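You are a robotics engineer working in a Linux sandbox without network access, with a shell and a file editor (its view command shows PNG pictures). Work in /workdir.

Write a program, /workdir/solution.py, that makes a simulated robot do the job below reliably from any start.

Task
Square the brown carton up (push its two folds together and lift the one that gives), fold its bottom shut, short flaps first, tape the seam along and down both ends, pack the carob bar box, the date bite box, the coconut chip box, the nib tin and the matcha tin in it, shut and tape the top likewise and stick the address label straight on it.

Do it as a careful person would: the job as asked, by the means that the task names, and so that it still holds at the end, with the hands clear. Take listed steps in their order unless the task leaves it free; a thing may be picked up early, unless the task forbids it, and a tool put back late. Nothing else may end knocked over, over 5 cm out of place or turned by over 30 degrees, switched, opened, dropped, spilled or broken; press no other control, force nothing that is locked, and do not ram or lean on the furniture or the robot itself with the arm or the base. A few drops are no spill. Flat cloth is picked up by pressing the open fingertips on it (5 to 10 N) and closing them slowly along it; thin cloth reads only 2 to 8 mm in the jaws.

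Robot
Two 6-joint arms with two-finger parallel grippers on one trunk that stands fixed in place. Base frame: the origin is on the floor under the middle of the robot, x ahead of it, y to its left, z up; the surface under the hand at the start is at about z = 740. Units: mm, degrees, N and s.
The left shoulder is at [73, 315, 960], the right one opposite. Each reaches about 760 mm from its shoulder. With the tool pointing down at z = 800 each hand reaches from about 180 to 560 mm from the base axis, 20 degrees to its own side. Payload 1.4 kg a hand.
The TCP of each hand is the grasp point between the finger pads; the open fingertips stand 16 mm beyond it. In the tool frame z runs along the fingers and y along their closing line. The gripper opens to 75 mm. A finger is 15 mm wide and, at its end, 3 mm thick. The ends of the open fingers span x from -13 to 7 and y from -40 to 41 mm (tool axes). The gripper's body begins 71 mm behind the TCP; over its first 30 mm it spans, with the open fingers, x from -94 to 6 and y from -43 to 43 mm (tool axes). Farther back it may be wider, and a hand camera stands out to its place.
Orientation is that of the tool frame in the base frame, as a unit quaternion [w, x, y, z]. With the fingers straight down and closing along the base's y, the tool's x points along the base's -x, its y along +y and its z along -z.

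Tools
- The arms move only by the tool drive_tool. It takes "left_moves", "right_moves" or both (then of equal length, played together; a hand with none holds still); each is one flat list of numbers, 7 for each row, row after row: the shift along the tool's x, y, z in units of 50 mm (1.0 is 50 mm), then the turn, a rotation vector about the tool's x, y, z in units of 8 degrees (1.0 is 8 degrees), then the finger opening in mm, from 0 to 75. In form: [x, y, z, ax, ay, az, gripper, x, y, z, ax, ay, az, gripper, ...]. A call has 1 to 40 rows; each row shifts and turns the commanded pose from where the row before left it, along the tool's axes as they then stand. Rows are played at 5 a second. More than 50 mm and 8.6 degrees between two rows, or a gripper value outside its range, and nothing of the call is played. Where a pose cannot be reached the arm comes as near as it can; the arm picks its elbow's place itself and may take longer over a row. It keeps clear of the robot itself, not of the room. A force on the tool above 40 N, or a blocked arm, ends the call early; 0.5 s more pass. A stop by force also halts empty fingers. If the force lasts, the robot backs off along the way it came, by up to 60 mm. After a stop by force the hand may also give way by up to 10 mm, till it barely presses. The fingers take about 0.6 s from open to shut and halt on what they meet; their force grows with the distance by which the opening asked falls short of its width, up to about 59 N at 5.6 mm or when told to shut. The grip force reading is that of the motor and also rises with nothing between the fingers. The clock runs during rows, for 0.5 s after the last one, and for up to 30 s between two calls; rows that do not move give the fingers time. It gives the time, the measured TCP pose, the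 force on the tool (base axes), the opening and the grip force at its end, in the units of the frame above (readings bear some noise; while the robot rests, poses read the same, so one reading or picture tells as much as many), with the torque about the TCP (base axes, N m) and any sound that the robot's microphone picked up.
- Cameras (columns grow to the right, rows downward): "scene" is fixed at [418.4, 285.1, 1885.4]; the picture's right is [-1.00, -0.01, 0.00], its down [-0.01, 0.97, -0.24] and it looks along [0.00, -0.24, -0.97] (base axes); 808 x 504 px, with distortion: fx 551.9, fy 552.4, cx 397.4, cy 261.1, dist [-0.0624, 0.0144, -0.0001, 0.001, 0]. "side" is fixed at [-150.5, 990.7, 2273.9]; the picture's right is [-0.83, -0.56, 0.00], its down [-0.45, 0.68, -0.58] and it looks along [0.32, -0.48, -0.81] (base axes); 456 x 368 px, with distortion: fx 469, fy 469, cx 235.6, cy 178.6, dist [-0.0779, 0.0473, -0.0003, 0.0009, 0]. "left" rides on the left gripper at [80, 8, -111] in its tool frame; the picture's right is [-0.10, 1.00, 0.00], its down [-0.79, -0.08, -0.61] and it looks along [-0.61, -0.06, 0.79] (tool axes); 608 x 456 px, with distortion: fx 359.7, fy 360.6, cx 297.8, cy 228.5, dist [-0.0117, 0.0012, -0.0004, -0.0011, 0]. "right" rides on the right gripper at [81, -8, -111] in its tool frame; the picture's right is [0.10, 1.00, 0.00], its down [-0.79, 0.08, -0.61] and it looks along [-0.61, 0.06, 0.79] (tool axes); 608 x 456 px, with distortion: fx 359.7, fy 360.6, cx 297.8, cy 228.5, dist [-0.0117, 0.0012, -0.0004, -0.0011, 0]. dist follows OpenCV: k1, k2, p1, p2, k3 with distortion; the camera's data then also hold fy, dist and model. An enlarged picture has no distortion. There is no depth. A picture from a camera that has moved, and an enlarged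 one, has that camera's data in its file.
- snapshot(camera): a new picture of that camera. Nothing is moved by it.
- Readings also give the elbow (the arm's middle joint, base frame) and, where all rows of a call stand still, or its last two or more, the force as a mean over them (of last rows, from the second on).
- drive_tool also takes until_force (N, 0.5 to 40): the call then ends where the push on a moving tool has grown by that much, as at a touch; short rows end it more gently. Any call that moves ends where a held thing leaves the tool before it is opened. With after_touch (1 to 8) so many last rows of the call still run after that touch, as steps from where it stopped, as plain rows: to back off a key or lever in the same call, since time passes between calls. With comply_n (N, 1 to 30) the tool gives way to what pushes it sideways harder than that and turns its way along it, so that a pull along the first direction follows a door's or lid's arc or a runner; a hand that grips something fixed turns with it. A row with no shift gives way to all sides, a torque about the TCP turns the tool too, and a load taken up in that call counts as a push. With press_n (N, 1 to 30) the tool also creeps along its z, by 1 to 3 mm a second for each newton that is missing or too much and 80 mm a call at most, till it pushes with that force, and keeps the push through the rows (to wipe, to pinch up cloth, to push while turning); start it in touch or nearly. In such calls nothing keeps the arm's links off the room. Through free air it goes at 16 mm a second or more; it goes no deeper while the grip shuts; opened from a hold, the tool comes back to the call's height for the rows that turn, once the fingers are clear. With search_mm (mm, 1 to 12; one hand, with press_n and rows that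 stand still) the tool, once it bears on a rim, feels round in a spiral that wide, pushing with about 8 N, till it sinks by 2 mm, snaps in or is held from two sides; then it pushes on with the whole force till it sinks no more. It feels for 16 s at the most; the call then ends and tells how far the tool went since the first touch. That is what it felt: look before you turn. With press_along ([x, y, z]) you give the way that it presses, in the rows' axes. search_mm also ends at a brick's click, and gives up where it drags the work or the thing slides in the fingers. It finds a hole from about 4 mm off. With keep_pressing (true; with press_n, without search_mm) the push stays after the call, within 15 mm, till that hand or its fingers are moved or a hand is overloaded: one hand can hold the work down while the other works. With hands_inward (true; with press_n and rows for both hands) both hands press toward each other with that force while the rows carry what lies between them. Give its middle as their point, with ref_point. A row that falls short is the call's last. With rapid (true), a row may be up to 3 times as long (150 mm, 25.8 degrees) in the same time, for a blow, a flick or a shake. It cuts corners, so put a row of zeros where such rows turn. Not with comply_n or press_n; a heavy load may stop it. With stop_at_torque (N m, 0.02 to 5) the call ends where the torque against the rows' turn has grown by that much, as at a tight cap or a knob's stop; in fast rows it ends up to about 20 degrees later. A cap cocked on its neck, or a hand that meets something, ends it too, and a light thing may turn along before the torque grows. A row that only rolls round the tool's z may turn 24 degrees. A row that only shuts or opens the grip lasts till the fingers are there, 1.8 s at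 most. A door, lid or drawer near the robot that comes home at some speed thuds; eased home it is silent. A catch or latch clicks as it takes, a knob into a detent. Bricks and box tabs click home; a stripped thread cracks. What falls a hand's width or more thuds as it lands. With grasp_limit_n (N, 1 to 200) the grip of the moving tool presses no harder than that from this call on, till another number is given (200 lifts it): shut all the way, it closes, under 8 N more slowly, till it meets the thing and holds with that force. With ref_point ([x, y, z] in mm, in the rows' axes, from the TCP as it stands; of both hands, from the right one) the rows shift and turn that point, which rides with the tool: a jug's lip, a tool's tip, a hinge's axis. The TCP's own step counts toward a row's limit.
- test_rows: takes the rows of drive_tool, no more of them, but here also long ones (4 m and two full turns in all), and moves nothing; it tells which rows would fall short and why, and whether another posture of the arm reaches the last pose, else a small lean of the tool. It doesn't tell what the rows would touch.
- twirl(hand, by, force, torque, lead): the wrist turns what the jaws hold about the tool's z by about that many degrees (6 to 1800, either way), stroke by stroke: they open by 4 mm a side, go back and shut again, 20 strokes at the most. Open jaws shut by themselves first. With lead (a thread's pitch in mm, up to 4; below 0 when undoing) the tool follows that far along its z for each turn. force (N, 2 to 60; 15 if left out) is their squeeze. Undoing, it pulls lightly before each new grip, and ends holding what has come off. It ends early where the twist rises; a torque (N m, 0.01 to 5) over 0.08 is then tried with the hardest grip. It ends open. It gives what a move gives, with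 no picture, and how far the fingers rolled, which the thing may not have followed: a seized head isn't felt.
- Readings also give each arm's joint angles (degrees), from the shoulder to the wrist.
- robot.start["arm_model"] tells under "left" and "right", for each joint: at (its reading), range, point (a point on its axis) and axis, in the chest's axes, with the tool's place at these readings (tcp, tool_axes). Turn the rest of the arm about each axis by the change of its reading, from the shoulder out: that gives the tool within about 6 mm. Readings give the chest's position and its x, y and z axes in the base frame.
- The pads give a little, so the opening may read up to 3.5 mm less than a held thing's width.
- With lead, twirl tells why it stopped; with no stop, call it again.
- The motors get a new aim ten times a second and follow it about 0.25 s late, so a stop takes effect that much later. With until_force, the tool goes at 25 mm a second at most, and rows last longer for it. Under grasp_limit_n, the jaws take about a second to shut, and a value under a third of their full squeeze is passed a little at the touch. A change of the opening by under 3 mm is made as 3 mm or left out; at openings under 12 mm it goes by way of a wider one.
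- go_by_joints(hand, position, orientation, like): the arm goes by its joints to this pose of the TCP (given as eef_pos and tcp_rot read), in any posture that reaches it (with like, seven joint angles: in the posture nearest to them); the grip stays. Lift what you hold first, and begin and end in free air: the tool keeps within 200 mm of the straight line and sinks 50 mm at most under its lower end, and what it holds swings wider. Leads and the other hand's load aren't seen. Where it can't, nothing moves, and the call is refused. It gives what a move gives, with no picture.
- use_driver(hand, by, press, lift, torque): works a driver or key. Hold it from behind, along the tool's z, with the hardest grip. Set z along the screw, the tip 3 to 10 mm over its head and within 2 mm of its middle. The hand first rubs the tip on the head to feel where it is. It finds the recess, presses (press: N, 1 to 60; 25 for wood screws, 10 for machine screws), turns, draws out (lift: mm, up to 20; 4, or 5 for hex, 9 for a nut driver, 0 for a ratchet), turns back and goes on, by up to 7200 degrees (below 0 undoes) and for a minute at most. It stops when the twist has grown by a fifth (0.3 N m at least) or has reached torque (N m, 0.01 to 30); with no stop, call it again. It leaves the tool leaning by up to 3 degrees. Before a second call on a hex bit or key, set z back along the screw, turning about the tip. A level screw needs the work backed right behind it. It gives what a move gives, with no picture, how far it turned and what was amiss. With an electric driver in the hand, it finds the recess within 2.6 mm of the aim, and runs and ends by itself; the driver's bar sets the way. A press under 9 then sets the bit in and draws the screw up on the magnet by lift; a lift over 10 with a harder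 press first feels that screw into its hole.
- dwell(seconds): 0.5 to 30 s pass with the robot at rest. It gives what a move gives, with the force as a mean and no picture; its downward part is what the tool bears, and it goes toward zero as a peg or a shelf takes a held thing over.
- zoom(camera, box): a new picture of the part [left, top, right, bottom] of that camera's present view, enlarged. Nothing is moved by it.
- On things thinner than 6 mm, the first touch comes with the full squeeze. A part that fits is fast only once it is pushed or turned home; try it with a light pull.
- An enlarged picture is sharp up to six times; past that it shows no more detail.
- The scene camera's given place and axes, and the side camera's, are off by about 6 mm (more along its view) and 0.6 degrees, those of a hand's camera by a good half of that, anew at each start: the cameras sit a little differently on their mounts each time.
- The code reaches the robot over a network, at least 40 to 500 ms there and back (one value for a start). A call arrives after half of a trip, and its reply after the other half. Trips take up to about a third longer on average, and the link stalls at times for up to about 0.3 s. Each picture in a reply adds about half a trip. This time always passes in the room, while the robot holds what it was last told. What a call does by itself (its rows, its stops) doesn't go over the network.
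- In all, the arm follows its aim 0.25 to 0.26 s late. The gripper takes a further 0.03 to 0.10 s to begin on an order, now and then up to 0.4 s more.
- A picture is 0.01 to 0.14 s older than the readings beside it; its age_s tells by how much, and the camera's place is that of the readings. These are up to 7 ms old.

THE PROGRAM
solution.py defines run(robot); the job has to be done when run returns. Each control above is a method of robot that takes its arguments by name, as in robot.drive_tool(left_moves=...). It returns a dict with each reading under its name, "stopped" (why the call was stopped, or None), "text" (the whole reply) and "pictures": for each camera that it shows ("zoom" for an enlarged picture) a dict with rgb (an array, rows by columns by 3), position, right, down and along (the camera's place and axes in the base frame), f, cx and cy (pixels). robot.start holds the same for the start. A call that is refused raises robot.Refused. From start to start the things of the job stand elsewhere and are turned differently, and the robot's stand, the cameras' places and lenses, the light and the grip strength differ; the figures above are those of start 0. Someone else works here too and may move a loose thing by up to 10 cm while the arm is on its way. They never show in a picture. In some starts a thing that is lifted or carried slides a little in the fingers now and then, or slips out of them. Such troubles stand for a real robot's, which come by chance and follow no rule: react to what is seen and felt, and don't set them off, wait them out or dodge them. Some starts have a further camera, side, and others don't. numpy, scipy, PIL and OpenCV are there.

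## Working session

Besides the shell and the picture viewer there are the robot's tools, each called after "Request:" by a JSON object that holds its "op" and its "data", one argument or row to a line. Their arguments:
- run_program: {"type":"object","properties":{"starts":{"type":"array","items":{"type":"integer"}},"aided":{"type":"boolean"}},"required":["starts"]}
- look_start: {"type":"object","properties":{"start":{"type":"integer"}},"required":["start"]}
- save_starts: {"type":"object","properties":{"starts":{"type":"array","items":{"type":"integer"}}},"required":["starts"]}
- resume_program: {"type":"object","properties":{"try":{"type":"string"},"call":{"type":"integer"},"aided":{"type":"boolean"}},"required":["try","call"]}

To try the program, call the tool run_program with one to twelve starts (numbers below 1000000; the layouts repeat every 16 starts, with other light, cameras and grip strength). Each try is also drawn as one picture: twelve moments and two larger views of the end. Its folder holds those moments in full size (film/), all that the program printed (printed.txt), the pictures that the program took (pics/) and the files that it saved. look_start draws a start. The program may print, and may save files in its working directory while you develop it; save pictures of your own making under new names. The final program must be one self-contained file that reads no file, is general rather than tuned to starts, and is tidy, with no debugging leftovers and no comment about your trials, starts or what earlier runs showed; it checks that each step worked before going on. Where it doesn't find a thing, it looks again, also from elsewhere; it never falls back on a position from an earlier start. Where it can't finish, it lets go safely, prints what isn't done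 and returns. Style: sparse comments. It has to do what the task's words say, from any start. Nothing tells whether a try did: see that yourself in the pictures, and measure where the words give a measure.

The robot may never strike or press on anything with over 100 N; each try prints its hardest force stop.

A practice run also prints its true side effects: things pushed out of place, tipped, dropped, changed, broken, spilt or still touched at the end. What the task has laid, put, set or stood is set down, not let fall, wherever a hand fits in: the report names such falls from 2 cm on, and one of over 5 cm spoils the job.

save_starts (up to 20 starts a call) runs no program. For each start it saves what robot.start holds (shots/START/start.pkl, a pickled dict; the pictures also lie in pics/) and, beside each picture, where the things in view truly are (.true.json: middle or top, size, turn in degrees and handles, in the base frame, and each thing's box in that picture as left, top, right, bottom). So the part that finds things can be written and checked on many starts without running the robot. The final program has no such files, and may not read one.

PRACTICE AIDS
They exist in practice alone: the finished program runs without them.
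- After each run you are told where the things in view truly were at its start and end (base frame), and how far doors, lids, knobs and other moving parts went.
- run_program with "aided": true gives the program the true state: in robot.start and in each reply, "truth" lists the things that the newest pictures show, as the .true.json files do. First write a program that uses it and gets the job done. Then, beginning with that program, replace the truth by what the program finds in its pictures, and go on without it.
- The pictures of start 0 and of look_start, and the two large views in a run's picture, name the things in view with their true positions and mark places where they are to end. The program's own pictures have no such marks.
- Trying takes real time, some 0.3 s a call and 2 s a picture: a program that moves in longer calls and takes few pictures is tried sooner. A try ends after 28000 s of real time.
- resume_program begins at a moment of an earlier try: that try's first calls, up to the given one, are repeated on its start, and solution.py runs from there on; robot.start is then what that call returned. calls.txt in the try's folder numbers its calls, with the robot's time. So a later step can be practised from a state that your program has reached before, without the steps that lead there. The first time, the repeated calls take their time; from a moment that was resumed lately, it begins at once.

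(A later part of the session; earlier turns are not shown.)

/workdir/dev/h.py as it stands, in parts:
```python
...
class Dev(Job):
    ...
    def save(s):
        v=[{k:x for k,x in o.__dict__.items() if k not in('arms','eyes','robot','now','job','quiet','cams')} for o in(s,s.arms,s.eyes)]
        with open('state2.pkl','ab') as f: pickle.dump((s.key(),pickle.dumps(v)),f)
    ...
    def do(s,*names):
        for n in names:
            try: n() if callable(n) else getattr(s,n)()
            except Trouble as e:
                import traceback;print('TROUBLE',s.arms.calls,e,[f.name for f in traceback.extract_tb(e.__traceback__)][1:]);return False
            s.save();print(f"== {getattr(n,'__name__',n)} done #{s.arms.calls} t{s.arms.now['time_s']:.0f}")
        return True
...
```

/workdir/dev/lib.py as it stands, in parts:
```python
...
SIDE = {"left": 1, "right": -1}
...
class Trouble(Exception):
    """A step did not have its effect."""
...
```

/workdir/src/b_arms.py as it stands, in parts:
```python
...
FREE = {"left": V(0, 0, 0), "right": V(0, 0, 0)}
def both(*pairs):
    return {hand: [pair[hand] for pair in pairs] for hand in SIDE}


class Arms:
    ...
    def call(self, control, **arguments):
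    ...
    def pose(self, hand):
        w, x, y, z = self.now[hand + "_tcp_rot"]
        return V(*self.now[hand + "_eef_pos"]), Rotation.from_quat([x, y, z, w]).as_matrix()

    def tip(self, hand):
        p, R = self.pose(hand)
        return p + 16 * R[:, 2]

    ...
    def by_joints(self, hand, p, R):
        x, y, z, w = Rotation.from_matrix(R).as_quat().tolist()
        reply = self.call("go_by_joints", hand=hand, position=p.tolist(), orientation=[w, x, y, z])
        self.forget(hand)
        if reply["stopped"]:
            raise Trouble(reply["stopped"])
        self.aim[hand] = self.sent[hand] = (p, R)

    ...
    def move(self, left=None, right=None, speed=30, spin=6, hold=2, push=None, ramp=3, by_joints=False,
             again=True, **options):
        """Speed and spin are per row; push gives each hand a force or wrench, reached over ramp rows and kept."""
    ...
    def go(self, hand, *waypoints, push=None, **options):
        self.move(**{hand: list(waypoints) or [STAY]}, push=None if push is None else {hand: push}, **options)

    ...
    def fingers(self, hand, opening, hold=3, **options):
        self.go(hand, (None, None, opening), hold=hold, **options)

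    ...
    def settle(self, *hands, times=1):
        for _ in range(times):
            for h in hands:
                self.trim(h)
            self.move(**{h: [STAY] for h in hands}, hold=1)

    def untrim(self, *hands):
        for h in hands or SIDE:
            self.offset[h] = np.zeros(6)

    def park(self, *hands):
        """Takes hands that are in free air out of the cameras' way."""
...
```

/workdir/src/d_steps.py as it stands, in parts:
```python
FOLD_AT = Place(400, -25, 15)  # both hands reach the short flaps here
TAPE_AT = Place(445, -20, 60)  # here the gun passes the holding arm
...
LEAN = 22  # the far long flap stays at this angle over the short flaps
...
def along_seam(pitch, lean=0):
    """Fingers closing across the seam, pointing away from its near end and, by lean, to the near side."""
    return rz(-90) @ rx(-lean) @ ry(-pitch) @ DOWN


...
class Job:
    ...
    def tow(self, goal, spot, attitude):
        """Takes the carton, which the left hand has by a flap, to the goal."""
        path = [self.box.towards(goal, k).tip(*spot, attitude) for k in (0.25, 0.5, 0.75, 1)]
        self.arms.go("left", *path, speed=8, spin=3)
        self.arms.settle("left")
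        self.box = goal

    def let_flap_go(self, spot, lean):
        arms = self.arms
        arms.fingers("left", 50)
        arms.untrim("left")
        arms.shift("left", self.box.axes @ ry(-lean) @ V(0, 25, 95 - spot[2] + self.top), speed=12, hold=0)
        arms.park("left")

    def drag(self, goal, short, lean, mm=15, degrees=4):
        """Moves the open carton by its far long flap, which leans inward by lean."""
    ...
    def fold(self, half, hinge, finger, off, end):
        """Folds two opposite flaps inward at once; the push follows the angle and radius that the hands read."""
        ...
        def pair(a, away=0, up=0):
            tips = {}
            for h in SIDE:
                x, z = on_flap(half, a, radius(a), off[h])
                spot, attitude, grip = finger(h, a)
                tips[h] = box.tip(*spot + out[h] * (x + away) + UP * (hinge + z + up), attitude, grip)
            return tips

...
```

```bash
cd /workdir; cat src/b_arms.py; cat src/c_vision.py; cat build.py; cat dev/h.py
```

```text
STAY = (None, None, None)
FREE = {"left": V(0, 0, 0), "right": V(0, 0, 0)}


def both(*pairs):
    return {hand: [pair[hand] for pair in pairs] for hand in SIDE}


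class Arms:
    """Drives the arms along waypoints (position, axes, opening), making up for their soft, sticky joints."""

    def __init__(self, robot):
        self.robot, self.now = robot, robot.start
        self.aim = {h: self.pose(h) for h in SIDE}
        self.sent = dict(self.aim)
        self.grip = {h: float(np.clip(self.width(h), 0, 75)) for h in SIDE}
        self.sense, self.wrench, self.offset = ({h: np.zeros(6) for h in SIDE} for _ in range(3))
        self.sounds = []

    def call(self, control, **arguments):
        try:
            reply = getattr(self.robot, control)(**arguments)
        except self.robot.Refused as refusal:
            raise Trouble(f"{control} was refused: {refusal}")
        if "left_eef_pos" in reply:
            self.now = reply
        for line in re.findall(r"heard: (.*)", reply["text"]):
            self.sounds += re.findall(r"[a-z]+", line)
        return reply

    def pose(self, hand):
        w, x, y, z = self.now[hand + "_tcp_rot"]
        return V(*self.now[hand + "_eef_pos"]), Rotation.from_quat([x, y, z, w]).as_matrix()

    def tip(self, hand):
        p, R = self.pose(hand)
        return p + 16 * R[:, 2]

    def width(self, hand):
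        return self.now[hand + "_gripper_width"]

    def dwell(self, seconds):
        self.call("dwell", seconds=seconds)

    def forget(self, hand):
        self.aim[hand] = self.sent[hand] = self.pose(hand)
        for state in (self.sense, self.wrench, self.offset):
            state[hand] = np.zeros(6)

    def by_joints(self, hand, p, R):
        x, y, z, w = Rotation.from_matrix(R).as_quat().tolist()
        reply = self.call("go_by_joints", hand=hand, position=p.tolist(), orientation=[w, x, y, z])
        self.forget(hand)
        if reply["stopped"]:
            raise Trouble(reply["stopped"])
        self.aim[hand] = self.sent[hand] = (p, R)

    def interpolate(self, paths, speed, spin, by_joints):
        poses, at, grip = [], dict(self.aim), dict(self.grip)
        for i in range(max(map(len, paths.values()))):
            goal, n = {}, 1
            for h, path in paths.items():
                p, R, opening = path[min(i, len(path) - 1)]
                goal[h] = (at[h][0] if p is None else p, at[h][1] if R is None else R)
                grip[h] = grip[h] if opening is None else opening
                way = np.linalg.norm(goal[h][0] - at[h][0]) / speed
                n = max(n, int(np.ceil(max(way, np.linalg.norm(rotvec(at[h][1].T @ goal[h][1])) / spin) - 1e-6)))
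            for k in np.arange(1, n + 1) / n:
                step = {}
                for h, (p, R) in goal.items():
                    p0, R0 = at[h]
                    if by_joints:
                        step[h] = (*links(h, (1 - k) * ik(h, p0, R0)[0] + k * ik(h, p, R)[0])[4:], grip[h])
                    else:
                        step[h] = (p0 + k * (p - p0), R0 @ from_rotvec(k * rotvec(R0.T @ R)), grip[h])
                poses.append(step)
            at.update(goal)
        return poses

    def command(self, hand, q, sense, wrench):
        """The pose to ask for so that the arm stands at q and pushes with the wrench."""
        reach = np.linalg.norm((links(hand, q)[3] - shoulder(hand))[:2])
        friction = V(0.27, 0.95 + 0.003 * (reach - 330), 0.87, 0.72, 0.6, 0.55)
        give = deg(jacobian(hand, q).T @ wrench / STIFFNESS) if wrench.any() else 0
        return links(hand, np.clip(q + give + friction * sense + self.offset[hand], LOW + 3, HIGH - 3))[4:]

    def move(self, left=None, right=None, speed=30, spin=6, hold=2, push=None, ramp=3, by_joints=False,
             again=True, **options):
        """Speed and spin are per row; push gives each hand a force or wrench, reached over ramp rows and kept."""
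        paths = {h: path for h, path in (("left", left), ("right", right)) if path}
        push = push or {}
        paths.update({h: [STAY] for h in push if h not in paths})
        poses = self.interpolate(paths, speed, spin, by_joints)
        poses += poses[-1:] * hold
        for h in paths:
            if margin(h, [poses[-1][h]]) < -25:
                raise Trouble(f"the {h} hand cannot reach there")
        before, sent, rows = dict(self.wrench), dict(self.sent), []
        self.wrench.update({h: np.r_[w, np.zeros(6)][:6] for h, w in push.items()})
        joints, wanted = {h: ik(h, *self.aim[h])[0] for h in paths}, {h: self.wrench[h] for h in paths}
        for i, step in enumerate(poses):
            goal, n, k = {}, 1, min(1, (i + 1) / min(ramp, len(poses)))
            for h in paths:
                q = ik(h, *step[h][:2])[0]
                self.sense[h], joints[h] = np.clip(self.sense[h] + (q - joints[h]) / 0.12, -1, 1), q
                p, R = goal[h] = self.command(h, q, self.sense[h], (1 - k) * before[h] + k * self.wrench[h])
                n = max(n, int(np.linalg.norm(p - sent[h][0]) / 49) + 1,
                        int(np.linalg.norm(rotvec(sent[h][1].T @ R)) / 8.4) + 1)
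            for rest in range(n, 0, -1):
                row = {}
                for h, (p, R) in goal.items():
                    shift, turn = (p - sent[h][0]) / rest, rotvec(sent[h][1].T @ R) / rest
                    row[h] = np.round(np.r_[sent[h][1].T @ shift / 50, turn / 8, step[h][2]], 7).tolist()
                    sent[h] = (sent[h][0] + shift, sent[h][1] @ from_rotvec(turn))
                rows.append(row)
        for i in range(0, len(rows), 40):
            part = rows[i:i + 40]
            reply = self.call("drive_tool", **{h + "_moves": sum((row[h] for row in part), []) for h in paths}, **options)
            self.grip.update({h: part[-1][h][6] for h in paths})
            short = [float(x) for pair in re.findall(r"short by ([\d.]+) mm and ([\d.]+)", reply["text"]) for x in pair]
            if reply["stopped"] or short:
                for h in paths:
                    self.by_joints(h, *self.pose(h))
                if reply["stopped"] or max(short) > 12 or not again:
                    raise Trouble(reply["stopped"] or "a pose was out of reach")
                last = {h: [poses[-1][h]] for h in paths}
                return self.move(**last, speed=min(speed, 10), push=wanted, again=False, **options)
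        self.sent = sent
        self.aim.update({h: poses[-1][h][:2] for h in paths})

    def go(self, hand, *waypoints, push=None, **options):
        self.move(**{hand: list(waypoints) or [STAY]}, push=None if push is None else {hand: push}, **options)

    def shift(self, hand, by, **options):
        self.go(hand, (self.aim[hand][0] + by, None, None), **options)

    def fingers(self, hand, opening, hold=3, **options):
        self.go(hand, (None, None, opening), hold=hold, **options)

    def trim(self, hand, held=(), gain=0.7, lever=V(0, 0, 0)):
        """Offsets the joints against the pose error, except in the directions in which the lever's end is held."""
        (p, R), (p0, R0) = self.pose(hand), self.aim[hand]
        error = np.r_[(p0 - p) / 1000, rad(rotvec(R0 @ R.T))]
        for normal in held:
            error[:3] -= normal * (normal @ (error[:3] + np.cross(error[3:], lever / 1000)))
        change = deg(np.linalg.solve(jacobian(hand, ik(hand, p0, R0)[0]), error))
        self.offset[hand] = np.clip(self.offset[hand] + gain * change, -8, 8)

    def settle(self, *hands, times=1):
        for _ in range(times):
            for h in hands:
                self.trim(h)
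            self.move(**{h: [STAY] for h in hands}, hold=1)

    def untrim(self, *hands):
        for h in hands or SIDE:
            self.offset[h] = np.zeros(6)

    def park(self, *hands):
        """Takes hands that are in free air out of the cameras' way."""
        self.untrim(*hands)
        hands = hands or tuple(SIDE)
        self.move(**{h: [(V(290, 350 * SIDE[h], 1010), ry(-20) @ DOWN, None)] for h in hands},
                  speed=40, spin=8, hold=0, by_joints=True, push={h: FREE[h] for h in hands})
        for h in hands:
            self.by_joints(h, *self.aim[h])


TALL, SHORT = 179.0, 106.0  # height of the shut end, bottom up and bottom down


class Eyes:
    pass
import glob,sys
code=''.join(open(f).read() for f in sorted(glob.glob('/workdir/src/*.py')))
open('/workdir/dev/lib.py','w').write(code)
if len(sys.argv)>1 and sys.argv[1]=='final': open('/workdir/solution.py','w').write(code)
else: open('/workdir/solution.py','w').write("import sys;sys.path.insert(0,'/workdir/dev')\nfrom h import *\n"+sys.stdin.read())
"""development harness: truth-backed eyes, notes, resume"""
import sys,pickle,glob
from lib import *
import lib
from PIL import Image
np.set_printoptions(precision=1,suppress=True,linewidth=200)
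def I(v):
    if isinstance(v,dict): return '/'.join(I(x) for x in v.values())
    if isinstance(v,Place): return I([*v.origin[:2],v.yaw])
    if isinstance(v,str): return v
    return ','.join(str(int(round(x))) for x in np.atleast_1d(v))
Place.__repr__=lambda s:I(s)
sys.path.insert(0,'/workdir/dev')
from core import project,rays,on_plane
class DevArms(Arms):
    calls=0;job=None
    def __init__(s,robot): super().__init__(robot);s.truth={};s.take(robot.start)
    def take(s,r):
        for t in r.get('truth') or []: s.truth[t['name'].replace('brown carton ','')]=dict(t,seen=s.calls)
    def call(s,control,**kw):
        s.calls+=1;r=super().call(control,**kw);s.take(r)
        if r.get('stopped'):print('  STOP',s.calls,r['stopped'][:160])
        for l in r['text'].split('\n'):
            if control=='drive_tool' and not l.startswith(('left_','right_','chest','time_s','left joints','right joints','truth','stop','heard')): print('  ##',s.calls,l[:200])
        return r
    def move(s,left=None,right=None,**kw):
        for h,W in(('left',left),('right',right)):
            W=[(w[0],s.aim[h][1] if w[1] is None else w[1]) for w in W or [] if w[0] is not None]
            if W and margin(h,W)<2: w=min(W,key=lambda w:ik(h,*w)[1]);print('  !! reach',s.calls,h,I(margin(h,W)),I(w[0]),I(ik(h,*w)[0]))
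        super().move(left,right,**kw);s.job.save()
    def dwell(s,t): super().dwell(t);s.job.save()
class TrueEyes:
    def __init__(s,arms): s.arms=arms
    def snap(s,*cams):
        for c in cams or('scene','side'):
            if c in s.arms.robot.start.get('pictures',{c:0}) or c!='side' or s.arms.robot.start['time_s']>0:
                try:s.arms.call('snapshot',camera=c)
                except Trouble:pass
        return {k:t for k,t in s.arms.truth.items() if t['seen']>=s.arms.calls-1}
    def survey(s):
        s.snap();T=s.arms.truth;g=[V(*T[k]['centre']) for k in('carob bar box','coconut chip box')];b=g[0]+(g[1]-g[0])*110/155
        s.table_front=b[0]-175;s.free_span=(T['red tape gun']['centre'][1]+90,b[1]-80);s.note('span',s.free_span,s.table_front)
    def note(s,*a):s.arms.job.note(*a)
    def flat(s,guess=None):
        t=s.snap()['brown carton'];p=Place(*t['centre'][:2],wrap(t['yaw']+90));s.note('flat',p);return p
    def gun(s,guess=None):
        s.snap();t=s.arms.truth['red tape gun'];p=Place(*t['centre'][:2],t['yaw']);s.note('gun',p,t['tilt']);return p
    def good(s,name):
        s.snap('scene','left');t=s.arms.truth[name];return Place(*t['centre'][:2],t['yaw'])
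    def fit(s,show=True):
        T=s.snap();M={'brown carton':V(-76.5,0,0),'back wall':V(76.5,0,0),'left wall':V(0,111.5,0),'right wall':V(0,-111.5,0)}
        for e,k0 in(('top',1),('bottom',-1)):
            for n,d in(('front',V(-1,0,0)),('back',V(1,0,0)),('left',V(0,1,0)),('right',V(0,-1,0))):
                k=f'{n} {e} flap'
                if k in T: a=rad(T[k]['now']);M[k]=d*(V(76.5,111.5,0)-36*np.sin(a))+V(0,0,k0*(51+36*np.cos(a)))
        ks=[k for k in M if k in T];A=np.array([M[k] for k in ks]);B=np.array([T[k]['centre'] for k in ks])
        U,S,Vt=np.linalg.svd((B-B.mean(0)).T@(A-A.mean(0)));R=U@Vt;c=B.mean(0)-R@A.mean(0);yaw=heading(R[:,1])-90
        if show:s.note('box',c,wrap(yaw-45,180)+45,'top',R[:,2]*100,' '.join(''.join(w[0] for w in k.split()[:2])+f"{T[k]['now']:.0f}" for k in sorted(ks,key=lambda x:x.split()[1:2]+[x]) if 'now' in T[k] and k not in('back wall',)))
        s.T=T;return c,wrap(yaw-45,180)+45,R
    def tube(s,guess):
        c,yaw,R=s.fit();return Place(*c[:2],yaw),[s.T[k]['now'] for k in('left wall','right wall','back wall') if k in s.T][0]
    def box(s,guess,top,short,long):
        c,yaw,R=s.fit();assert abs(R[2,2])>.97;return Place(*c[:2],yaw)
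class Dev(Job):
    quiet=()
    def __init__(s,robot,eyes=TrueEyes):
        old=lib.Arms,lib.Eyes;lib.Arms,lib.Eyes=DevArms,eyes;super().__init__(robot);lib.Arms,lib.Eyes=old;s.arms.job=s
        if robot.start['time_s']>0:
            key=s.key();best=(1e9,None)
            for f in sorted(glob.glob('/workdir/runs/*/state2.pkl'))[::-1][:60]:
                with open(f,'rb') as fh:
                    try:
                        while 1:
                            k,v=pickle.load(fh);e=np.abs(k-key).sum()
                            if e<best[0]-1e-6 or (e<best[0]+1e-6 and best[2]==f): best=(e,v,f)
                    except EOFError: pass
            for o,d in zip((s,s.arms,s.eyes),pickle.loads(best[1])): o.__dict__.update(d)
            print('resumed at',s.arms.calls,'err',round(best[0],2));assert best[0]<6
    def key(s): n=s.arms.now;return np.r_[n['time_s'],n['left_eef_pos'],n['right_eef_pos']]
    def save(s):
        v=[{k:x for k,x in o.__dict__.items() if k not in('arms','eyes','robot','now','job','quiet','cams')} for o in(s,s.arms,s.eyes)]
        with open('state2.pkl','ab') as f: pickle.dump((s.key(),pickle.dumps(v)),f)
    def note(s,*a):
        t=' '.join([f'#{s.arms.calls}',*[I(x) for x in a]]);open('log.txt','a').write(t+'\n')
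        if a[0] not in s.quiet and s.quiet!='all': print(t)
    def do(s,*names):
        for n in names:
            try: n() if callable(n) else getattr(s,n)()
            except Trouble as e:
                import traceback;print('TROUBLE',s.arms.calls,e,[f.name for f in traceback.extract_tb(e.__traceback__)][1:]);return False
            s.save();print(f"== {getattr(n,'__name__',n)} done #{s.arms.calls} t{s.arms.now['time_s']:.0f}")
        return True
    def view(s,cam,P,r,name):
        if not hasattr(s,'cams'): s.cams={}
        if cam in SIDE or cam not in s.cams: s.cams[cam]=s.arms.call('snapshot',camera=cam)['pictures'][cam]
        c=p=s.cams[cam]
        if r:
            uv=project(c,P);k=max(15,r*c['f']/((np.array(P)-c['position'])@c['along']));H,W=c['rgb'].shape[:2];uv=np.clip(uv,20,[W-20,H-20])
            p=s.arms.call('zoom',camera=cam,box=[int(x) for x in(max(0,uv[0]-k),max(0,uv[1]-k),min(W,uv[0]+k),min(H,uv[1]+k))])['pictures']['zoom']
        Image.fromarray(p['rgb']).save(name+'.png');pickle.dump((p,dict(s.arms.truth),{k:v for k,v in s.arms.now.items() if k not in('pictures','truth')}),open(name+'.pkl','wb'))
```

```bash
cd /workdir; cat src/d_steps.py
```

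```text
FOLD_AT = Place(400, -25, 15)  # both hands reach the short flaps here
TAPE_AT = Place(445, -20, 60)  # here the gun passes the holding arm
ROLLER, ROLL = V(141.5, -50.5, 0), V(37, 8.5, 0)  # in the gun's frame
GUN_Z = 37
TURN_GRIP, TAPE_GRIP = V(-52, -17.5, 0), V(-38, -17.5, 0)
TURN_HAND, TAPE_HAND = ry(-18) @ DOWN, ry(-10) @ DOWN @ rz(180)
CLAMP_HAND = {"left": rz(210) @ ry(-60) @ DOWN @ rz(-45), "right": rz(15) @ ry(-55) @ DOWN @ rz(100)}
LEAN = 22  # the far long flap stays at this angle over the short flaps
HOLD = 21  # N with which the left hand keeps the carton down


def along_seam(pitch, lean=0):
    """Fingers closing across the seam, pointing away from its near end and, by lean, to the near side."""
    return rz(-90) @ rx(-lean) @ ry(-pitch) @ DOWN


def on_flap(half, angle, r, off):
    """Outward and upward place of a point that stands off a flap's outer face."""
    a = rad(angle)
    return half - r * np.sin(a) + off * np.cos(a), r * np.cos(a) + off * np.sin(a)


class Job:
    def __init__(self, robot):
        self.arms = Arms(robot)
        self.eyes = Eyes(self.arms)
        self.box = self.gun = self.gun_home = None
        self.top = TALL

    def survey(self):
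        self.arms.park()
        self.eyes.survey()
        self.box, self.gun_home = self.eyes.flat(), self.eyes.gun()
        self.gun = self.gun_home

    def slide(self, start, end, z, half, across):
        """Slides a flat-topped thing from start to end under the fingertips of both hands."""
        arms = self.arms

        def tips(k, up):
            frame, pair = start.towards(end, k), {}
            for h, s in SIDE.items():
                p = frame.origin + rz(across + (k - 0.5) * (end.yaw - start.yaw)) @ V(0, s * half, z + up)
                far = p - shoulder(h)
                R = rz(heading(far)) @ ry(-np.interp(np.hypot(*far[:2]), [400, 540], [12, 26])) @ DOWN
                pair[h] = (p - 16 * R[:, 2], R, 0)
            return pair

        arms.move(**both(tips(0, 110)), by_joints=True, hold=0)
        arms.move(**both(tips(0, 25)), hold=0)
        arms.move(**both(tips(0, 3)), speed=6, hold=0)
        arms.move(push={h: -4 * UP for h in SIDE})
        way = {h: tips(1, 0)[h][0] - tips(0, 0)[h][0] for h in SIDE}
        push = {h: 3 * w / max(np.linalg.norm(w), 10) - 3.5 * UP for h, w in way.items()}
        arms.move(**both(*[tips(k, 3) for k in np.linspace(0, 1, 7)[1:]]), speed=7, push=push, hold=3)
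        arms.move(push=FREE)
        arms.move(**both(tips(1, 25), tips(1, 110)), speed=20, hold=0)

    def lay_out(self):
        low, high = self.eyes.free_span
        y = np.clip(-25, low + 295, high - 145) if high - low > 440 else (low + high) / 2 + 75
        goal = Place(max(400, self.eyes.table_front + 90), y - 75, 0)
        for _ in range(7):
            middle = self.box.moved(y=-75)
            if middle.near(goal, 15, 6):
                return
            end = Place(*goal.origin[:2], middle.yaw + np.clip(-middle.yaw, -40, 40))
            self.slide(middle, end, 9, 95, 0)
            self.arms.park()
            self.box = self.eyes.flat(end.moved(y=75))
        raise Trouble("the flat carton would not slide into place")

    def square(self):
        """Pushes the folds together and swings the one that rises over, a little past square."""
        arms, flat = self.arms, self.box
        C = flat.axes

        def folds(gap, z, lean):
            return {"left": flat.tip(0, 115 + gap, z[0], rx(-22) @ rz(25) @ ry(-10) @ DOWN, 0),
                    "right": flat.tip(0, -265 - gap, z[1], rx(-lean) @ rz(-25 * (lean < 0)) @ ry(-10) @ DOWN, 0)}

        def squeeze(left, down, right):
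            return {"left": C @ V(0, -left, -down), "right": C @ V(0, right, 0)}

        def backstop(t):
            k = np.clip((t - 24) / 48, 0, 1)
            return flat.tip(0, 115, floor[0], rx(-22 - 13 * k) @ rz(25 - 25 * k) @ ry(-10) @ DOWN)

        def lifter(t):
            c, s = np.cos(rad(t)), np.sin(rad(t))
            A = rx(-max(8, heading((220 + 150 * c, 150 * s)) - 8)) @ ry(-10 - t / 9) @ DOWN
            return flat.tip(*V(0, -113 - 150 * c, floor[1] + 150 * s) + A[:, 2] * np.clip((t - 15) * 0.7, 0, 20), A)

        def swing(start, end, force, hold=0):
            ts = np.linspace(start, end, abs(end - start) // 3 + 1)[1:]
            diagonal = unit(V(0, 220 + 150 * np.cos(rad(end)), -150 * np.sin(rad(end))))
            arms.move(left=[backstop(t) for t in ts], right=[lifter(t) for t in ts], hold=hold,
                      push={"left": C @ V(0, -0.7 * force, -5), "right": force * C @ diagonal})

        arms.move(**both(folds(16, (150, 150), -12)), by_joints=True, hold=0)
        for lean, rise in [(-12, 5), (-12, 4), (10, 0), (-12, 6), (-12, 3), (10, 1), (-12, 7), (-12, 5)]:
            arms.move(**both(folds(16, (25, 25), lean)), hold=0)
            arms.move(**both(folds(16, (-4, -4), lean)), speed=12)
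            floor = V(*[arms.tip(h)[2] - TABLE for h in SIDE])
            z = floor + V(0, rise)
            arms.move(**both(folds(16, z, lean)), speed=3)
            arms.move(**both(folds(0, z, lean)), speed=4, push=squeeze(4, 3, 3))
            arms.move(hold=3, push=squeeze(12, 6, 13))
            if np.linalg.norm(arms.tip("left") - arms.tip("right")) > 352:
                arms.move(**both(folds(0, z + V(0, 8), lean)), speed=2, hold=3, ramp=6, push=squeeze(30, 13, 35))
                arms.go("right", folds(-3, z + V(0, 32), lean)["right"], speed=3, hold=0)
                swing(15, 24, 10)
                swing(24, 51, 4)
                swing(51, 72, 3, 2)
                lag = (arms.aim["right"][0] - arms.pose("right")[0]) @ C[:, 1]
                self.note("square", lean, rise, floor, lag)
                if lag < 32:
                    break
                swing(72, 15, 3)
            arms.move(**both(folds(0, z + V(0, 2), lean)), speed=8, push=squeeze(4, 3, 3))
            arms.move(**both(folds(18, z + 3, lean)), speed=6, push=FREE)
        else:
            raise Trouble("neither fold of the carton would rise")
        swing(72, 114, 4)
        arms.shift("right", C @ V(0, 48, -15), speed=6)
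        arms.dwell(7)
        p, stop = arms.aim["right"][0], backstop(114)[0]
        arms.go("right", (p + C @ V(0, -110, 35), None, None), (p + C @ V(0, -210, 45), None, None),
                speed=12, hold=0, push=FREE["right"])
        arms.move(push=FREE)
        arms.move(left=[(stop + C @ V(0, 20, 30), None, None), (stop + C @ V(0, 70, 170), None, None)],
                  right=[(p + C @ V(0, -220, 100), None, None)], hold=0)
        arms.park()
        self.box, angle = self.eyes.tube(flat)
        if abs(angle - 90) > 15:
            raise Trouble("the carton is not square")

    def stand(self):
        """Lifts the lying carton by its upper bottom flap and stands it bottom up."""
        arms, tube = self.arms, self.box
        goal = FOLD_AT.moved(x=5, y=-5, yaw=-2)

        def hand(pitch):
            return ry(-pitch) @ DOWN @ rz(-90)

        def holding(x, z):
            return goal.tip(*V(x, 0, z) - 35 * hand(20)[:, 2], hand(20))

        A = hand(45)
        inward, across = A[:, 2], unit(V(1, 0, 1))
        edge = V(-125.5, 0, 155) + 40 * inward + 20 * across
        arms.go("right", tube.tip(*edge - 90 * inward + 40 * UP, A, 75), by_joints=True, hold=0)
        arms.go("right", tube.tip(*edge - 60 * inward, A), tube.tip(*edge, A), speed=15)
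        arms.go("right", tube.tip(*edge + 72 * across, A), speed=12, hold=0)
        arms.fingers("right", 0)
        self.note("flap", arms.width("right"))
        arms.go("right", holding(-65, 245), speed=14, spin=4)
        arms.go("right", *[holding(228 * np.sin(rad(a)) - 75, 228 * np.cos(rad(a))) for a in (10, 20, 30, 41)], speed=12)
        arms.fingers("right", 75)
        arms.shift("right", 10 * UP - 75 * arms.aim["right"][1][:, 2])
        arms.park()
        self.box = self.eyes.box(goal, self.top, 0, 0)

    def tow(self, goal, spot, attitude):
        """Takes the carton, which the left hand has by a flap, to the goal."""
        path = [self.box.towards(goal, k).tip(*spot, attitude) for k in (0.25, 0.5, 0.75, 1)]
        self.arms.go("left", *path, speed=8, spin=3)
        self.arms.settle("left")
        self.box = goal

    def let_flap_go(self, spot, lean):
        arms = self.arms
        arms.fingers("left", 50)
        arms.untrim("left")
        arms.shift("left", self.box.axes @ ry(-lean) @ V(0, 25, 95 - spot[2] + self.top), speed=12, hold=0)
        arms.park("left")

    def drag(self, goal, short, lean, mm=15, degrees=4):
        """Moves the open carton by its far long flap, which leans inward by lean."""
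        arms, A = self.arms, along_seam(35, -lean)
        spot = V(76.7, 40, self.top - 2) + ry(-lean) @ V(0, 0, 45)
        for _ in range(4):
            if self.box.near(goal, mm, degrees):
                return
            arms.go("left", self.box.tip(*spot + ry(-lean) @ V(0, 35, 55), A, 70), by_joints=True, hold=0)
            arms.go("left", self.box.tip(*spot, A), speed=12)
            arms.fingers("left", 0, grasp_limit_n=200)
            self.tow(goal, spot, A)
            self.let_flap_go(spot, lean)
            self.box = self.eyes.box(goal, self.top, short, lean)
        raise Trouble("the carton would not move into place")

    def fold(self, half, hinge, finger, off, end):
        """Folds two opposite flaps inward at once; the push follows the angle and radius that the hands read."""
        arms, box = self.arms, self.box
        out = {h: s * (V(0, 1, 0) if half > 100 else V(1, 0, 0)) for h, s in SIDE.items()}

        def radius(a):
            return np.interp(a, [30, 90], [58, 50])

        def pair(a, away=0, up=0):
            tips = {}
            for h in SIDE:
                x, z = on_flap(half, a, radius(a), off[h])
                spot, attitude, grip = finger(h, a)
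                tips[h] = box.tip(*spot + out[h] * (x + away) + UP * (hinge + z + up), attitude, grip)
            return tips

        arms.move(**both(pair(0, 22, 50)), by_joints=True, hold=0)
        arms.move(**both(pair(0, 22)), speed=10)
        arms.settle(*SIDE)
        arms.move(**both(pair(0)), speed=10)
        force, angle, stalled = {h: V(2, 0) for h in SIDE}, dict.fromkeys(SIDE, 0), 0
        while min(angle.values()) < end and stalled < 5:
            least = min(angle.values())
            goal = min(least + 14, end + 6)
            c, s = np.cos(rad(goal - 6)), np.sin(rad(goal - 6))
            push = {h: box.axes @ (f[0] * (-c * out[h] - s * UP) + f[1] * (c * UP - s * out[h])) for h, f in force.items()}
            arms.move(**both(pair(goal)), speed=8, hold=1, ramp=2, push=push)
            for h in SIDE:
                p = box.local(arms.tip(h)) - finger(h, goal)[0]
                x, z = half - p @ out[h], p[2] - hinge
                r = np.hypot(x, z)
                angle[h] = deg(np.arctan2(x, z) + np.arcsin(min(1, off[h] / r)))
                force[h] = np.clip(force[h] + V((goal - angle[h] - 3) * 0.22, (radius(angle[h]) - r) * 0.2), [1, -5], [17, 6])
            self.note("fold", goal, angle, force)
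            stalled = stalled + 1 if min(angle.values()) < least + 1.5 else 0
        return pair

    def fold_short(self):
        """Folds the short flaps and, as they would spring back, tips the far long flap over their edges."""
        arms = self.arms

        def astride(lean, opening):
            return ry(-lean) @ V(opening / 2 + 1.5, 0, 0), along_seam(14, -lean), opening

        def finger(h, a):
            if h == "right":
                return V(-8, 0, 0), rz(180) @ along_seam(np.interp(a, [30, 90], [27, 36]), 15), 0
            spot, _, opening = astride(12, 50)
            return spot + V(58, 0, 0), along_seam(np.interp(a, [30, 90], [25, 14]), -12), opening

        def tipping(x, z, lean, opening):
            spot, attitude, _ = astride(lean, opening)
            return self.box.tip(*spot + V(x, 60, self.top + z), attitude, opening)

        self.drag(FOLD_AT, 0, 0, 25, 8)
        self.fold(111.7, self.top - 5.7, finger, {"left": 7, "right": 7}, 96)
        self.eyes.fit()
        arms.go("left", tipping(66, -9, 14, 30), tipping(68, -9, 20, 14), speed=5, hold=1)
        arms.go("left", tipping(68, -9, 38, 13), tipping(68, -7, 58, 12), spin=4)
        self.eyes.fit()
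        arms.untrim()
        arms.move(left=[tipping(68, -2, 40, 12)], right=[self.box.tip(-15, -75, self.top + 25, finger("right", 90)[1])],
                  speed=8, spin=4, hold=0, push=FREE)
        spot, A = V(76.7, 55, self.top - 2) + ry(-LEAN) @ V(0, 0, 35), along_seam(25, -LEAN)
        arms.move(left=[self.box.tip(*spot, A, 12)], right=[self.box.tip(-15, -150, self.top + 110, finger("right", 90)[1])],
                  speed=10, hold=0)
        arms.park("right")
        arms.fingers("left", 0, grasp_limit_n=200)
        self.eyes.fit()
        self.tow(TAPE_AT, spot, A)
        self.let_flap_go(spot, LEAN)
        self.box = self.eyes.box(self.box, self.top, 88, LEAN)

    def fold_long(self):
        def finger(h, a):
            return V(0, 35, 0), *((along_seam(27, 25), 0) if h == "left" else (ry(-33) @ DOWN, 70))

        self.drag(TAPE_AT, 88, LEAN)
        pair = self.fold(76.7, self.top - 2, finger, {"left": 6, "right": 7}, 88)
        self.arms.untrim()
        self.arms.move(**both(pair(68, 0, 4), pair(45, 10, 20), pair(20, 10, 55)), speed=15, hold=0, push=FREE)
        self.arms.park()
        self.box = self.eyes.box(self.box, self.top, 88, 48)

    def at_gun(self, place, spot, attitude, up, grip=None):
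        return place.at(*spot + UP * (GUN_Z + up)), place.axes @ attitude, grip

    def grasp_gun(self, spot, attitude):
        arms = self.arms
        arms.go("right", self.at_gun(self.gun, spot, attitude, 120, 60), by_joints=True, spin=8, hold=0)
        arms.go("right", self.at_gun(self.gun, spot, attitude, 35))
        arms.settle("right")
        arms.go("right", self.at_gun(self.gun, spot, attitude, 0), speed=8)
        arms.fingers("right", 0, hold=4, grasp_limit_n=200)
        self.note("handle", arms.width("right"))
        arms.untrim("right")
        arms.go("right", self.at_gun(self.gun, spot, attitude, 24), speed=6, push=3.5 * UP)

    def lay_gun(self, place, spot, attitude):
        arms = self.arms
        arms.go("right", self.at_gun(place, spot, attitude, 24), speed=10, spin=5)
        arms.settle("right", times=2)
        arms.go("right", self.at_gun(place, spot, attitude, 0), speed=5, push=FREE["right"], ramp=9)
        arms.fingers("right", 60)
        arms.untrim("right")
        arms.go("right", self.at_gun(place, spot, attitude, 120), hold=0)
        arms.park("right")
        self.gun = self.eyes.gun(place)

    def turn_gun(self, goal):
        self.grasp_gun(TURN_GRIP, TURN_HAND)
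        self.lay_gun(goal, TURN_GRIP, TURN_HAND)

    def ready_gun(self):
        """Turns the gun about its roll until the hand can take it the way that taping needs."""
        roll = self.gun.at(*ROLL)
        for turn in range(0, 120, 4):
            goal = Place(*(roll - rz(self.gun.yaw + turn) @ ROLL)[:2], self.gun.yaw + turn)
            twist = ik("right", *self.at_gun(goal, TAPE_GRIP, TAPE_HAND, 0)[:2])[0][5]
            if 0 < twist < (107 if turn else 111):
                return self.turn_gun(goal) if turn else None
        raise Trouble("the tape gun lies out of reach")

    def hold_shut(self):
        """Presses both long flaps down, one finger on each, beyond the middle of the seam."""
        arms, A = self.arms, along_seam(25)
        arms.go("left", self.box.tip(0, 57, self.top + 95, A, 70), by_joints=True, hold=0)
        arms.go("left", self.box.tip(0, 57, self.top + 55, A), speed=15)
        arms.settle("left")
        for up, share, opening in ((35, 0, 70), (22, 0.25, 62), (10, 0.5, 56), (0, 0.8, 54), (0, 1, 54)):
            arms.go("left", self.box.tip(0, 57, self.top + up, A, opening), speed=8, hold=1, ramp=2, push=-HOLD * share * UP)
            arms.trim("left", [UP], 0.5)
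        self.note("shut", self.box.local(arms.tip("left")) - self.top * UP)

    def hold_aside(self):
        arms, A = self.arms, along_seam(20, 22)
        arms.untrim("left")
        arms.shift("left", self.box.axes @ V(0, 25, 25), speed=6, hold=0, push=FREE["left"])
        arms.go("left", self.box.tip(60, 60, self.top + 25, A, 0), self.box.tip(57, 15, self.top + 20, A), speed=10)
        arms.settle("left")
        arms.go("left", self.box.tip(57, 15, self.top - 2, A), speed=6, hold=0)
        arms.go("left", push=-HOLD * UP, ramp=4, hold=3)

    def with_gun(self, y, z, tilt):
        """Pose of the hand that has the gun's roller over the seam, z above the carton's top."""
        A = self.box.axes @ np.array([[0, 0, -1], [0, -1, 0], [-1, 0, 0]]) @ rz(-tilt)
        return self.box.at(0, y, self.top + z) + A @ (TAPE_GRIP - self.roller), A @ TAPE_HAND, None

    def roll(self, *points, force=(0, 0), contact=None, gain=0.5, **options):
        """Takes the roller through (y, z, tilt) with a force along y and z; gives the y and z that it reached."""
        arms, box = self.arms, self.box
        path = [self.with_gun(*point) for point in points]
        lever, push = box.at(0, points[-1][0], self.top + points[-1][1]) - path[-1][0], box.axes @ V(0, *force)
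        brace = -HOLD * UP - np.clip(force[0], -5, 6) * box.axes[:, 1]
        arms.move(right=path, push={"right": np.r_[push + 4 * UP, np.cross(lever / 1000, push)], "left": brace}, **options)
        if gain:
            arms.trim("right", [box.axes[:, contact]] if contact else [], gain, lever)
        p, R = arms.pose("right")
        at = box.local(p + R @ TAPE_HAND.T @ (self.roller - TAPE_GRIP)) - self.top * UP
        self.note("roll", points[-1], force, "->", at, " ".join(arms.sounds[self.heard:]))
        self.heard = len(arms.sounds)
        return at[1:]

    def run_tape(self):
        arms, roll = self.arms, self.roll
        arms.go("right", self.with_gun(-150, 30, 10), by_joints=True, hold=0, push=4 * UP)
        roll((-150, -10, 10), speed=15, gain=0.8)
        roll((-145, -45, 10), speed=10, gain=0.8)
        roll((-136, -62, 10), speed=6)
        loose = arms.offset["right"]
        y, z = roll((-122, -62, 10), force=(3, 0), contact=1, speed=4, hold=3)
        roll((y, -62, 10), force=(8, 0), contact=1)
        for height in (-44, -28, -12):
            y, z = roll((y - 3, height, 10), force=(7.5, 0), contact=1, speed=4)
        wall, arms.offset["right"] = y - 4, loose
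        for height in range(-4, 32, 6):
            y, z = roll((wall + np.clip(height, 0, 8), height, 10), force=(1.5, 0), gain=0, speed=3)
            if y > wall + 10 and z > 0:
                break
        else:
            raise Trouble("the roller did not get over the near edge")
        y, top = roll((max(y, wall + 22), z + 2, 10), force=(1, 0), gain=0, speed=3, hold=0)
        y, top = roll((y + 8, 12, 10), force=(2, -7), contact=2, speed=3)
        for along, tilt in ((wall + 62, 6), (wall + 96, 0)):
            y, top = roll((along, top, tilt), force=(1, -7), contact=2, speed=6, spin=3)
        self.hold_aside()
        for along, tilt in ((-5, -10), (20, -22), (45, -35), (75, -50), (wall + 226, -57)):
            y, top = roll((along, top, tilt), force=(0, -7), contact=2, speed=6, spin=3)
        for along in wall + np.arange(233, 280, 6):
            y, z = roll((along, top - 2, -57), force=(0, -4), gain=0, speed=3)
            if z < top - 9:
                break
        else:
            raise Trouble("the roller did not get over the far edge")
        y, z = roll((y - 2, top - 28, -57), force=(-3, -1), contact=1, speed=3)
        for depth in (34, 54, 74):
            y, z = roll((y + 3, top - depth, -57), force=(-7.5, 0), contact=1, speed=4)
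        del arms.sounds[:]
        self.heard = 0
        for tilt in (-50, -43, -36, -29, -22):
            roll((y + 4, top - 74, tilt), force=(-5, 0), gain=0, spin=3, hold=1)
            if "snap" in arms.sounds:
                break
        else:
            raise Trouble("the tape did not tear off")
        roll((y + 40, top - 66, tilt), (y + 45, 40, tilt), (y, 75, -25), gain=0, speed=12, hold=0)

    def tape(self):
        arms = self.arms
        self.roller, self.heard = ROLLER, 0
        self.grasp_gun(TAPE_GRIP, TAPE_HAND)
        arms.go("right", self.at_gun(self.gun, TAPE_GRIP, TAPE_HAND, 140), hold=0)
        self.hold_shut()
        self.run_tape()
        arms.untrim("left")
        arms.shift("left", self.box.axes @ V(15, 0, 25), speed=6, hold=0, push=FREE["left"])
        arms.shift("left", self.box.axes @ V(40, 20, 30), hold=0)
        arms.go("right", self.with_gun(0, 85, -10), hold=0)
        arms.untrim("right")
        arms.go("right", self.at_gun(self.gun, TAPE_GRIP, TAPE_HAND, 150), by_joints=True, hold=0)
        arms.park("left")
        self.lay_gun(self.gun, TAPE_GRIP, TAPE_HAND)
        self.box = self.eyes.box(self.box, self.top, 90, 90)

    def clamped(self, place, y, z, gap=-2):
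        return {h: place.tip(s * (78.5 + gap), y, z, CLAMP_HAND[h], 0) for h, s in SIDE.items()}

    def clamp(self, y, z, force):
        """Holds the carton between the fingertips of both hands, on its long walls."""
        arms, box = self.arms, self.box
        arms.move(**both(self.clamped(box, y, z + 130, 50)), by_joints=True, hold=0)
        arms.move(**both(self.clamped(box, y, z + 15, 30)), speed=20, hold=0)
        arms.move(**both(self.clamped(box, y, z, 14)), speed=8)
        arms.settle(*SIDE, times=2)
        arms.move(**both(self.clamped(box, y, z)), speed=4, hold=0)
        arms.move(push={h: -s * force * box.axes[:, 0] for h, s in SIDE.items()}, ramp=4, hold=4)

    def unclamp(self, place, y, z):
        arms = self.arms
        arms.move(**both(self.clamped(place, y, z, 3)), push=FREE, ramp=4, hold=3)
        arms.untrim()
        arms.move(**both(self.clamped(place, y, z + 5, 28), self.clamped(place, y, z + 130, 50)), speed=15, hold=0)
        arms.park()

    def turn_over(self):
        """Lifts the carton off centre, so that it swings round, and sets it down on its taped end."""
        arms, box = self.arms, self.box
        self.clamp(45, 88, 13)
        for y, z in ((55, 120), (80, 160), (110, 185), (130, 204), (125, 186), (90, 180), (45, 162), (10, 133), (-12, 98)):
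            arms.move(**both(self.clamped(box, y, z)), speed=8, hold=1)
            for h in SIDE:
                arms.trim(h, [box.axes[:, 0]], 0.4)
        self.unclamp(box, -12, 98)
        self.top = SHORT
        self.box = self.eyes.box(box.moved(y=28), self.top, 0, 0)
```

```bash
cd /workdir; cp src/d_steps.py dev/d_steps_v1.txt; python - <<'E'
s=open('src/d_steps.py').read()
a=s.index('        return pair\n\n    def fold_short'); b=s.index('    def at_gun')
new='''        arms.untrim()
        arms.move(**both(pair(end - 20, 0, 4), pair(45, 10, 20), pair(20, 10, 55)), speed=15, hold=0, push=FREE)
        arms.park()

    def fold_short(self):
        def finger(h, a):
            return V(10, 0, 0), rz(90 - 90 * SIDE[h]) @ along_seam(27, -12 * SIDE[h]), 0

        self.drag(FOLD_AT, 0, 0, 25, 8)
        self.fold(111.7, self.top - 5.7, finger, {"left": 7, "right": 7}, 98)
        self.box = self.eyes.box(self.box, self.top, 55, 0)

    def trap_short(self):
        """Presses the short flaps flat and, as they would spring back, tips the far long flap over their edges."""
        arms, box, top = self.arms, self.box, self.top
        holder = rz(180) @ along_seam(36, 15)

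        def astride(x, y, z, lean, opening):
            middle = V(x, y, top + z) + ry(-lean) @ V(opening / 2 + 1.5, 0, 0)
            return box.tip(*middle, along_seam(14, -lean), opening)

        def pressing(y, z):
            return {"left": astride(58, y, z, 12, 50), "right": box.tip(-12, -y, top + z, holder, 0)}

        arms.move(**both(pressing(75, 105)), by_joints=True, hold=0)
        arms.settle(*SIDE)
        arms.move(**both(pressing(72, 45), pressing(69, 22), pressing(62, 5), pressing(61, -8)),
                  speed=9, push={h: -3 * UP for h in SIDE}, ramp=10)
        arms.settle(*SIDE)
        self.eyes.fit()
        arms.go("left", astride(67, 60, -9, 14, 30), astride(70, 60, -9, 20, 12), speed=5, hold=1)
        arms.go("left", astride(70, 60, -9, 34, 11), astride(70, 60, -7, 48, 11), spin=4)
        self.eyes.fit()
        arms.untrim()
        arms.move(left=[astride(70, 60, -2, 36, 11)], right=[box.tip(-15, -75, top + 25, holder)],
                  speed=8, spin=4, hold=0, push=FREE)
        spot, A = V(76.7, 55, top - 2) + ry(-LEAN) @ V(0, 0, 35), along_seam(25, -LEAN)
        arms.move(left=[box.tip(*spot, A, 11)], right=[box.tip(-15, -150, top + 110, holder)], speed=10, hold=0)
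        arms.park("right")
        arms.fingers("left", 0, grasp_limit_n=200)
        self.eyes.fit()
        self.tow(TAPE_AT, spot, A)
        self.let_flap_go(spot, LEAN)
        self.box = self.eyes.box(self.box, top, 88, LEAN)

    def fold_long(self):
        def finger(h, a):
            return V(0, 35, 0), *((along_seam(27, 25), 0) if h == "left" else (ry(-33) @ DOWN, 70))

        self.drag(TAPE_AT, 88, LEAN)
        self.fold(76.7, self.top - 2, finger, {"left": 6, "right": 7}, 88)
        self.box = self.eyes.box(self.box, self.top, 88, 48)

'''
s=s[:a]+new+s[b:]
s=s.replace('LEAN = 22 ','LEAN = 20 ')
open('src/d_steps.py','w').write(s)
s=open('src/b_arms.py').read()
old=s[s.index('            if reply["stopped"] or short:'):s.index('                last = {h: [poses[-1][h]]')]
new='''            if reply["stopped"] or short:
                for h in paths:
                    self.by_joints(h, *self.pose(h))
                stop = None if loose and "left the tool" in (reply["stopped"] or "") else reply["stopped"]
                if stop or max(short, default=0) > 12 or not again:
                    raise Trouble(stop or "a pose was out of reach")
'''
s=s.replace(old,new)
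s=s.replace('again=True, **options):','again=True, loose=False, **options):')
open('src/b_arms.py','w').write(s)
E
grep -n "stop" src/b_arms.py; grep -n "STOP" runs/079*/printed.txt runs/080*/printed.txt; cat runs/080*/printed.txt | tail -20; tail -12 runs/080*/calls.txt | cut -c1-250
```

```text
56:        if reply["stopped"]:
57:            raise Trouble(reply["stopped"])
123:            if reply["stopped"] or short:
126:                stop = None if loose and "left the tool" in (reply["stopped"] or "") else reply["stopped"]
127:                if stop or max(short, default=0) > 12 or not again:
128:                    raise Trouble(stop or "a pose was out of reach")
runs/079_start9/printed.txt:19:  STOP 278 stopped in row 2 (left hand): the held thing left the tool; the commanded pose is now the measured one
runs/080_start9/printed.txt:4:  STOP 254 stopped in row 2 (left hand): the held thing left the tool; the commanded pose is now the measured one
resumed at 233 err 3.6
#235 box 403,-26,791 19 top 1,0,100 ft1 lt1 rt1 lw90 rw90
#252 box 375,-14,792 0 top 0,0,100 bb90 lb90 rb90 bt-0 lt96 rt97 lw90 rw90
  STOP 254 stopped in row 2 (left hand): the held thing left the tool; the commanded pose is now the measured one
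TROUBLE 255 stopped in row 2 (left hand): the held thing left the tool; the commanded pose is now the measured one ['fold_short', 'go', 'move', 'move']
247 397.0 s drive_tool
248 398.0 s drive_tool
249 399.2 s drive_tool
250 400.3 s drive_tool
251 401.5 s drive_tool
252 402.7 s drive_tool
253 403.7 s drive_tool
254 403.7 s snapshot
255 403.8 s snapshot
256 405.2 s drive_tool
257 406.6 s drive_tool
258 407.4 s go_by_joints
```

```bash
cd /workdir; python - <<'E'
s=open('src/b_arms.py').read()
a=s.index('        for i in range(0, len(rows), 40):'); b=s.index('        self.sent = sent\n')
new='''        for i in range(0, len(rows), 40):
            part = rows[i:i + 40]
            reply = self.call("drive_tool", **{h + "_moves": sum((row[h] for row in part), []) for h in paths}, **options)
            self.grip.update({h: part[-1][h][6] for h in paths})
            stop = reply["stopped"]
            short = [float(x) for pair in re.findall(r"short by ([\\d.]+) mm and ([\\d.]+)", reply["text"]) for x in pair]
            if stop or short:
                offset = dict(self.offset)
                for h in paths:
                    self.by_joints(h, *self.pose(h))
                slipped = re.search(r"row (\\d+).*left the tool", stop or "")
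                if (stop and not (loose and slipped)) or max(short, default=0) > 12 or not again:
                    raise Trouble(stop or "a pose was out of reach")
                rest = poses[part[min(int(slipped[1]), len(part) - 1) if slipped else -1]["step"]:]
                if slipped:
                    self.offset = offset
                return self.move(**both(*rest, hands=paths), speed=speed, spin=spin, push=wanted, again=again - 1, loose=loose,
                                 **options)
'''
s=s[:a]+new+s[b:]
s=s.replace('again=True, loose=False','again=2, loose=False')
s=s.replace('                row = {}\n','                row = {"step": i}\n')
s=s.replace('''def both(*pairs):
    return {hand: [pair[hand] for pair in pairs] for hand in SIDE}''','''def both(*pairs, hands=SIDE):
    return {hand: [pair[hand] for pair in pairs] for hand in hands}''')
open('src/b_arms.py','w').write(s)
s=open('src/d_steps.py').read()
s=s.replace('astride(70, 60, -9, 20, 12), speed=5, hold=1)','astride(70, 60, -9, 20, 12), speed=5, hold=1, loose=True)')
s=s.replace('astride(70, 60, -7, 48, 11), spin=4)','astride(70, 60, -7, 48, 11), spin=4, loose=True)')
s=s.replace('speed=8, spin=4, hold=0, push=FREE)','speed=8, spin=4, hold=0, push=FREE, loose=True)')
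s=s.replace('holder)], speed=10, hold=0)','holder)], speed=10, hold=0,\n                  loose=True)')
open('src/d_steps.py','w').write(s)
s=open('dev/h.py').read()
s=s.replace("        super().move(left,right,**kw);s.job.save()","        s.job.save();super().move(left,right,**kw);s.job.save()")
open('dev/h.py','w').write(s)
E
python build.py <<'E'
def run(robot):
    j=Dev(robot);j.quiet=('fold',)
    j.box=j.eyes.box(0,0,0,0)
    j.do('fold_short','trap_short','fold_long')
E
python -c "import solution"; sed -n 46,52p runs/066*/calls.txt; sed -n 233,240p runs/078*/calls.txt
```

```text
46 88.6 s drive_tool
47 88.7 s snapshot
48 88.8 s snapshot
49 93.2 s drive_tool
50 96.0 s drive_tool
51 97.1 s drive_tool
52 98.3 s drive_tool
233 380.8 s drive_tool
234 381.5 s go_by_joints
235 381.6 s snapshot
236 381.7 s snapshot
237 386.1 s drive_tool
238 388.9 s drive_tool
239 390.1 s drive_tool
240 391.3 s drive_tool
```

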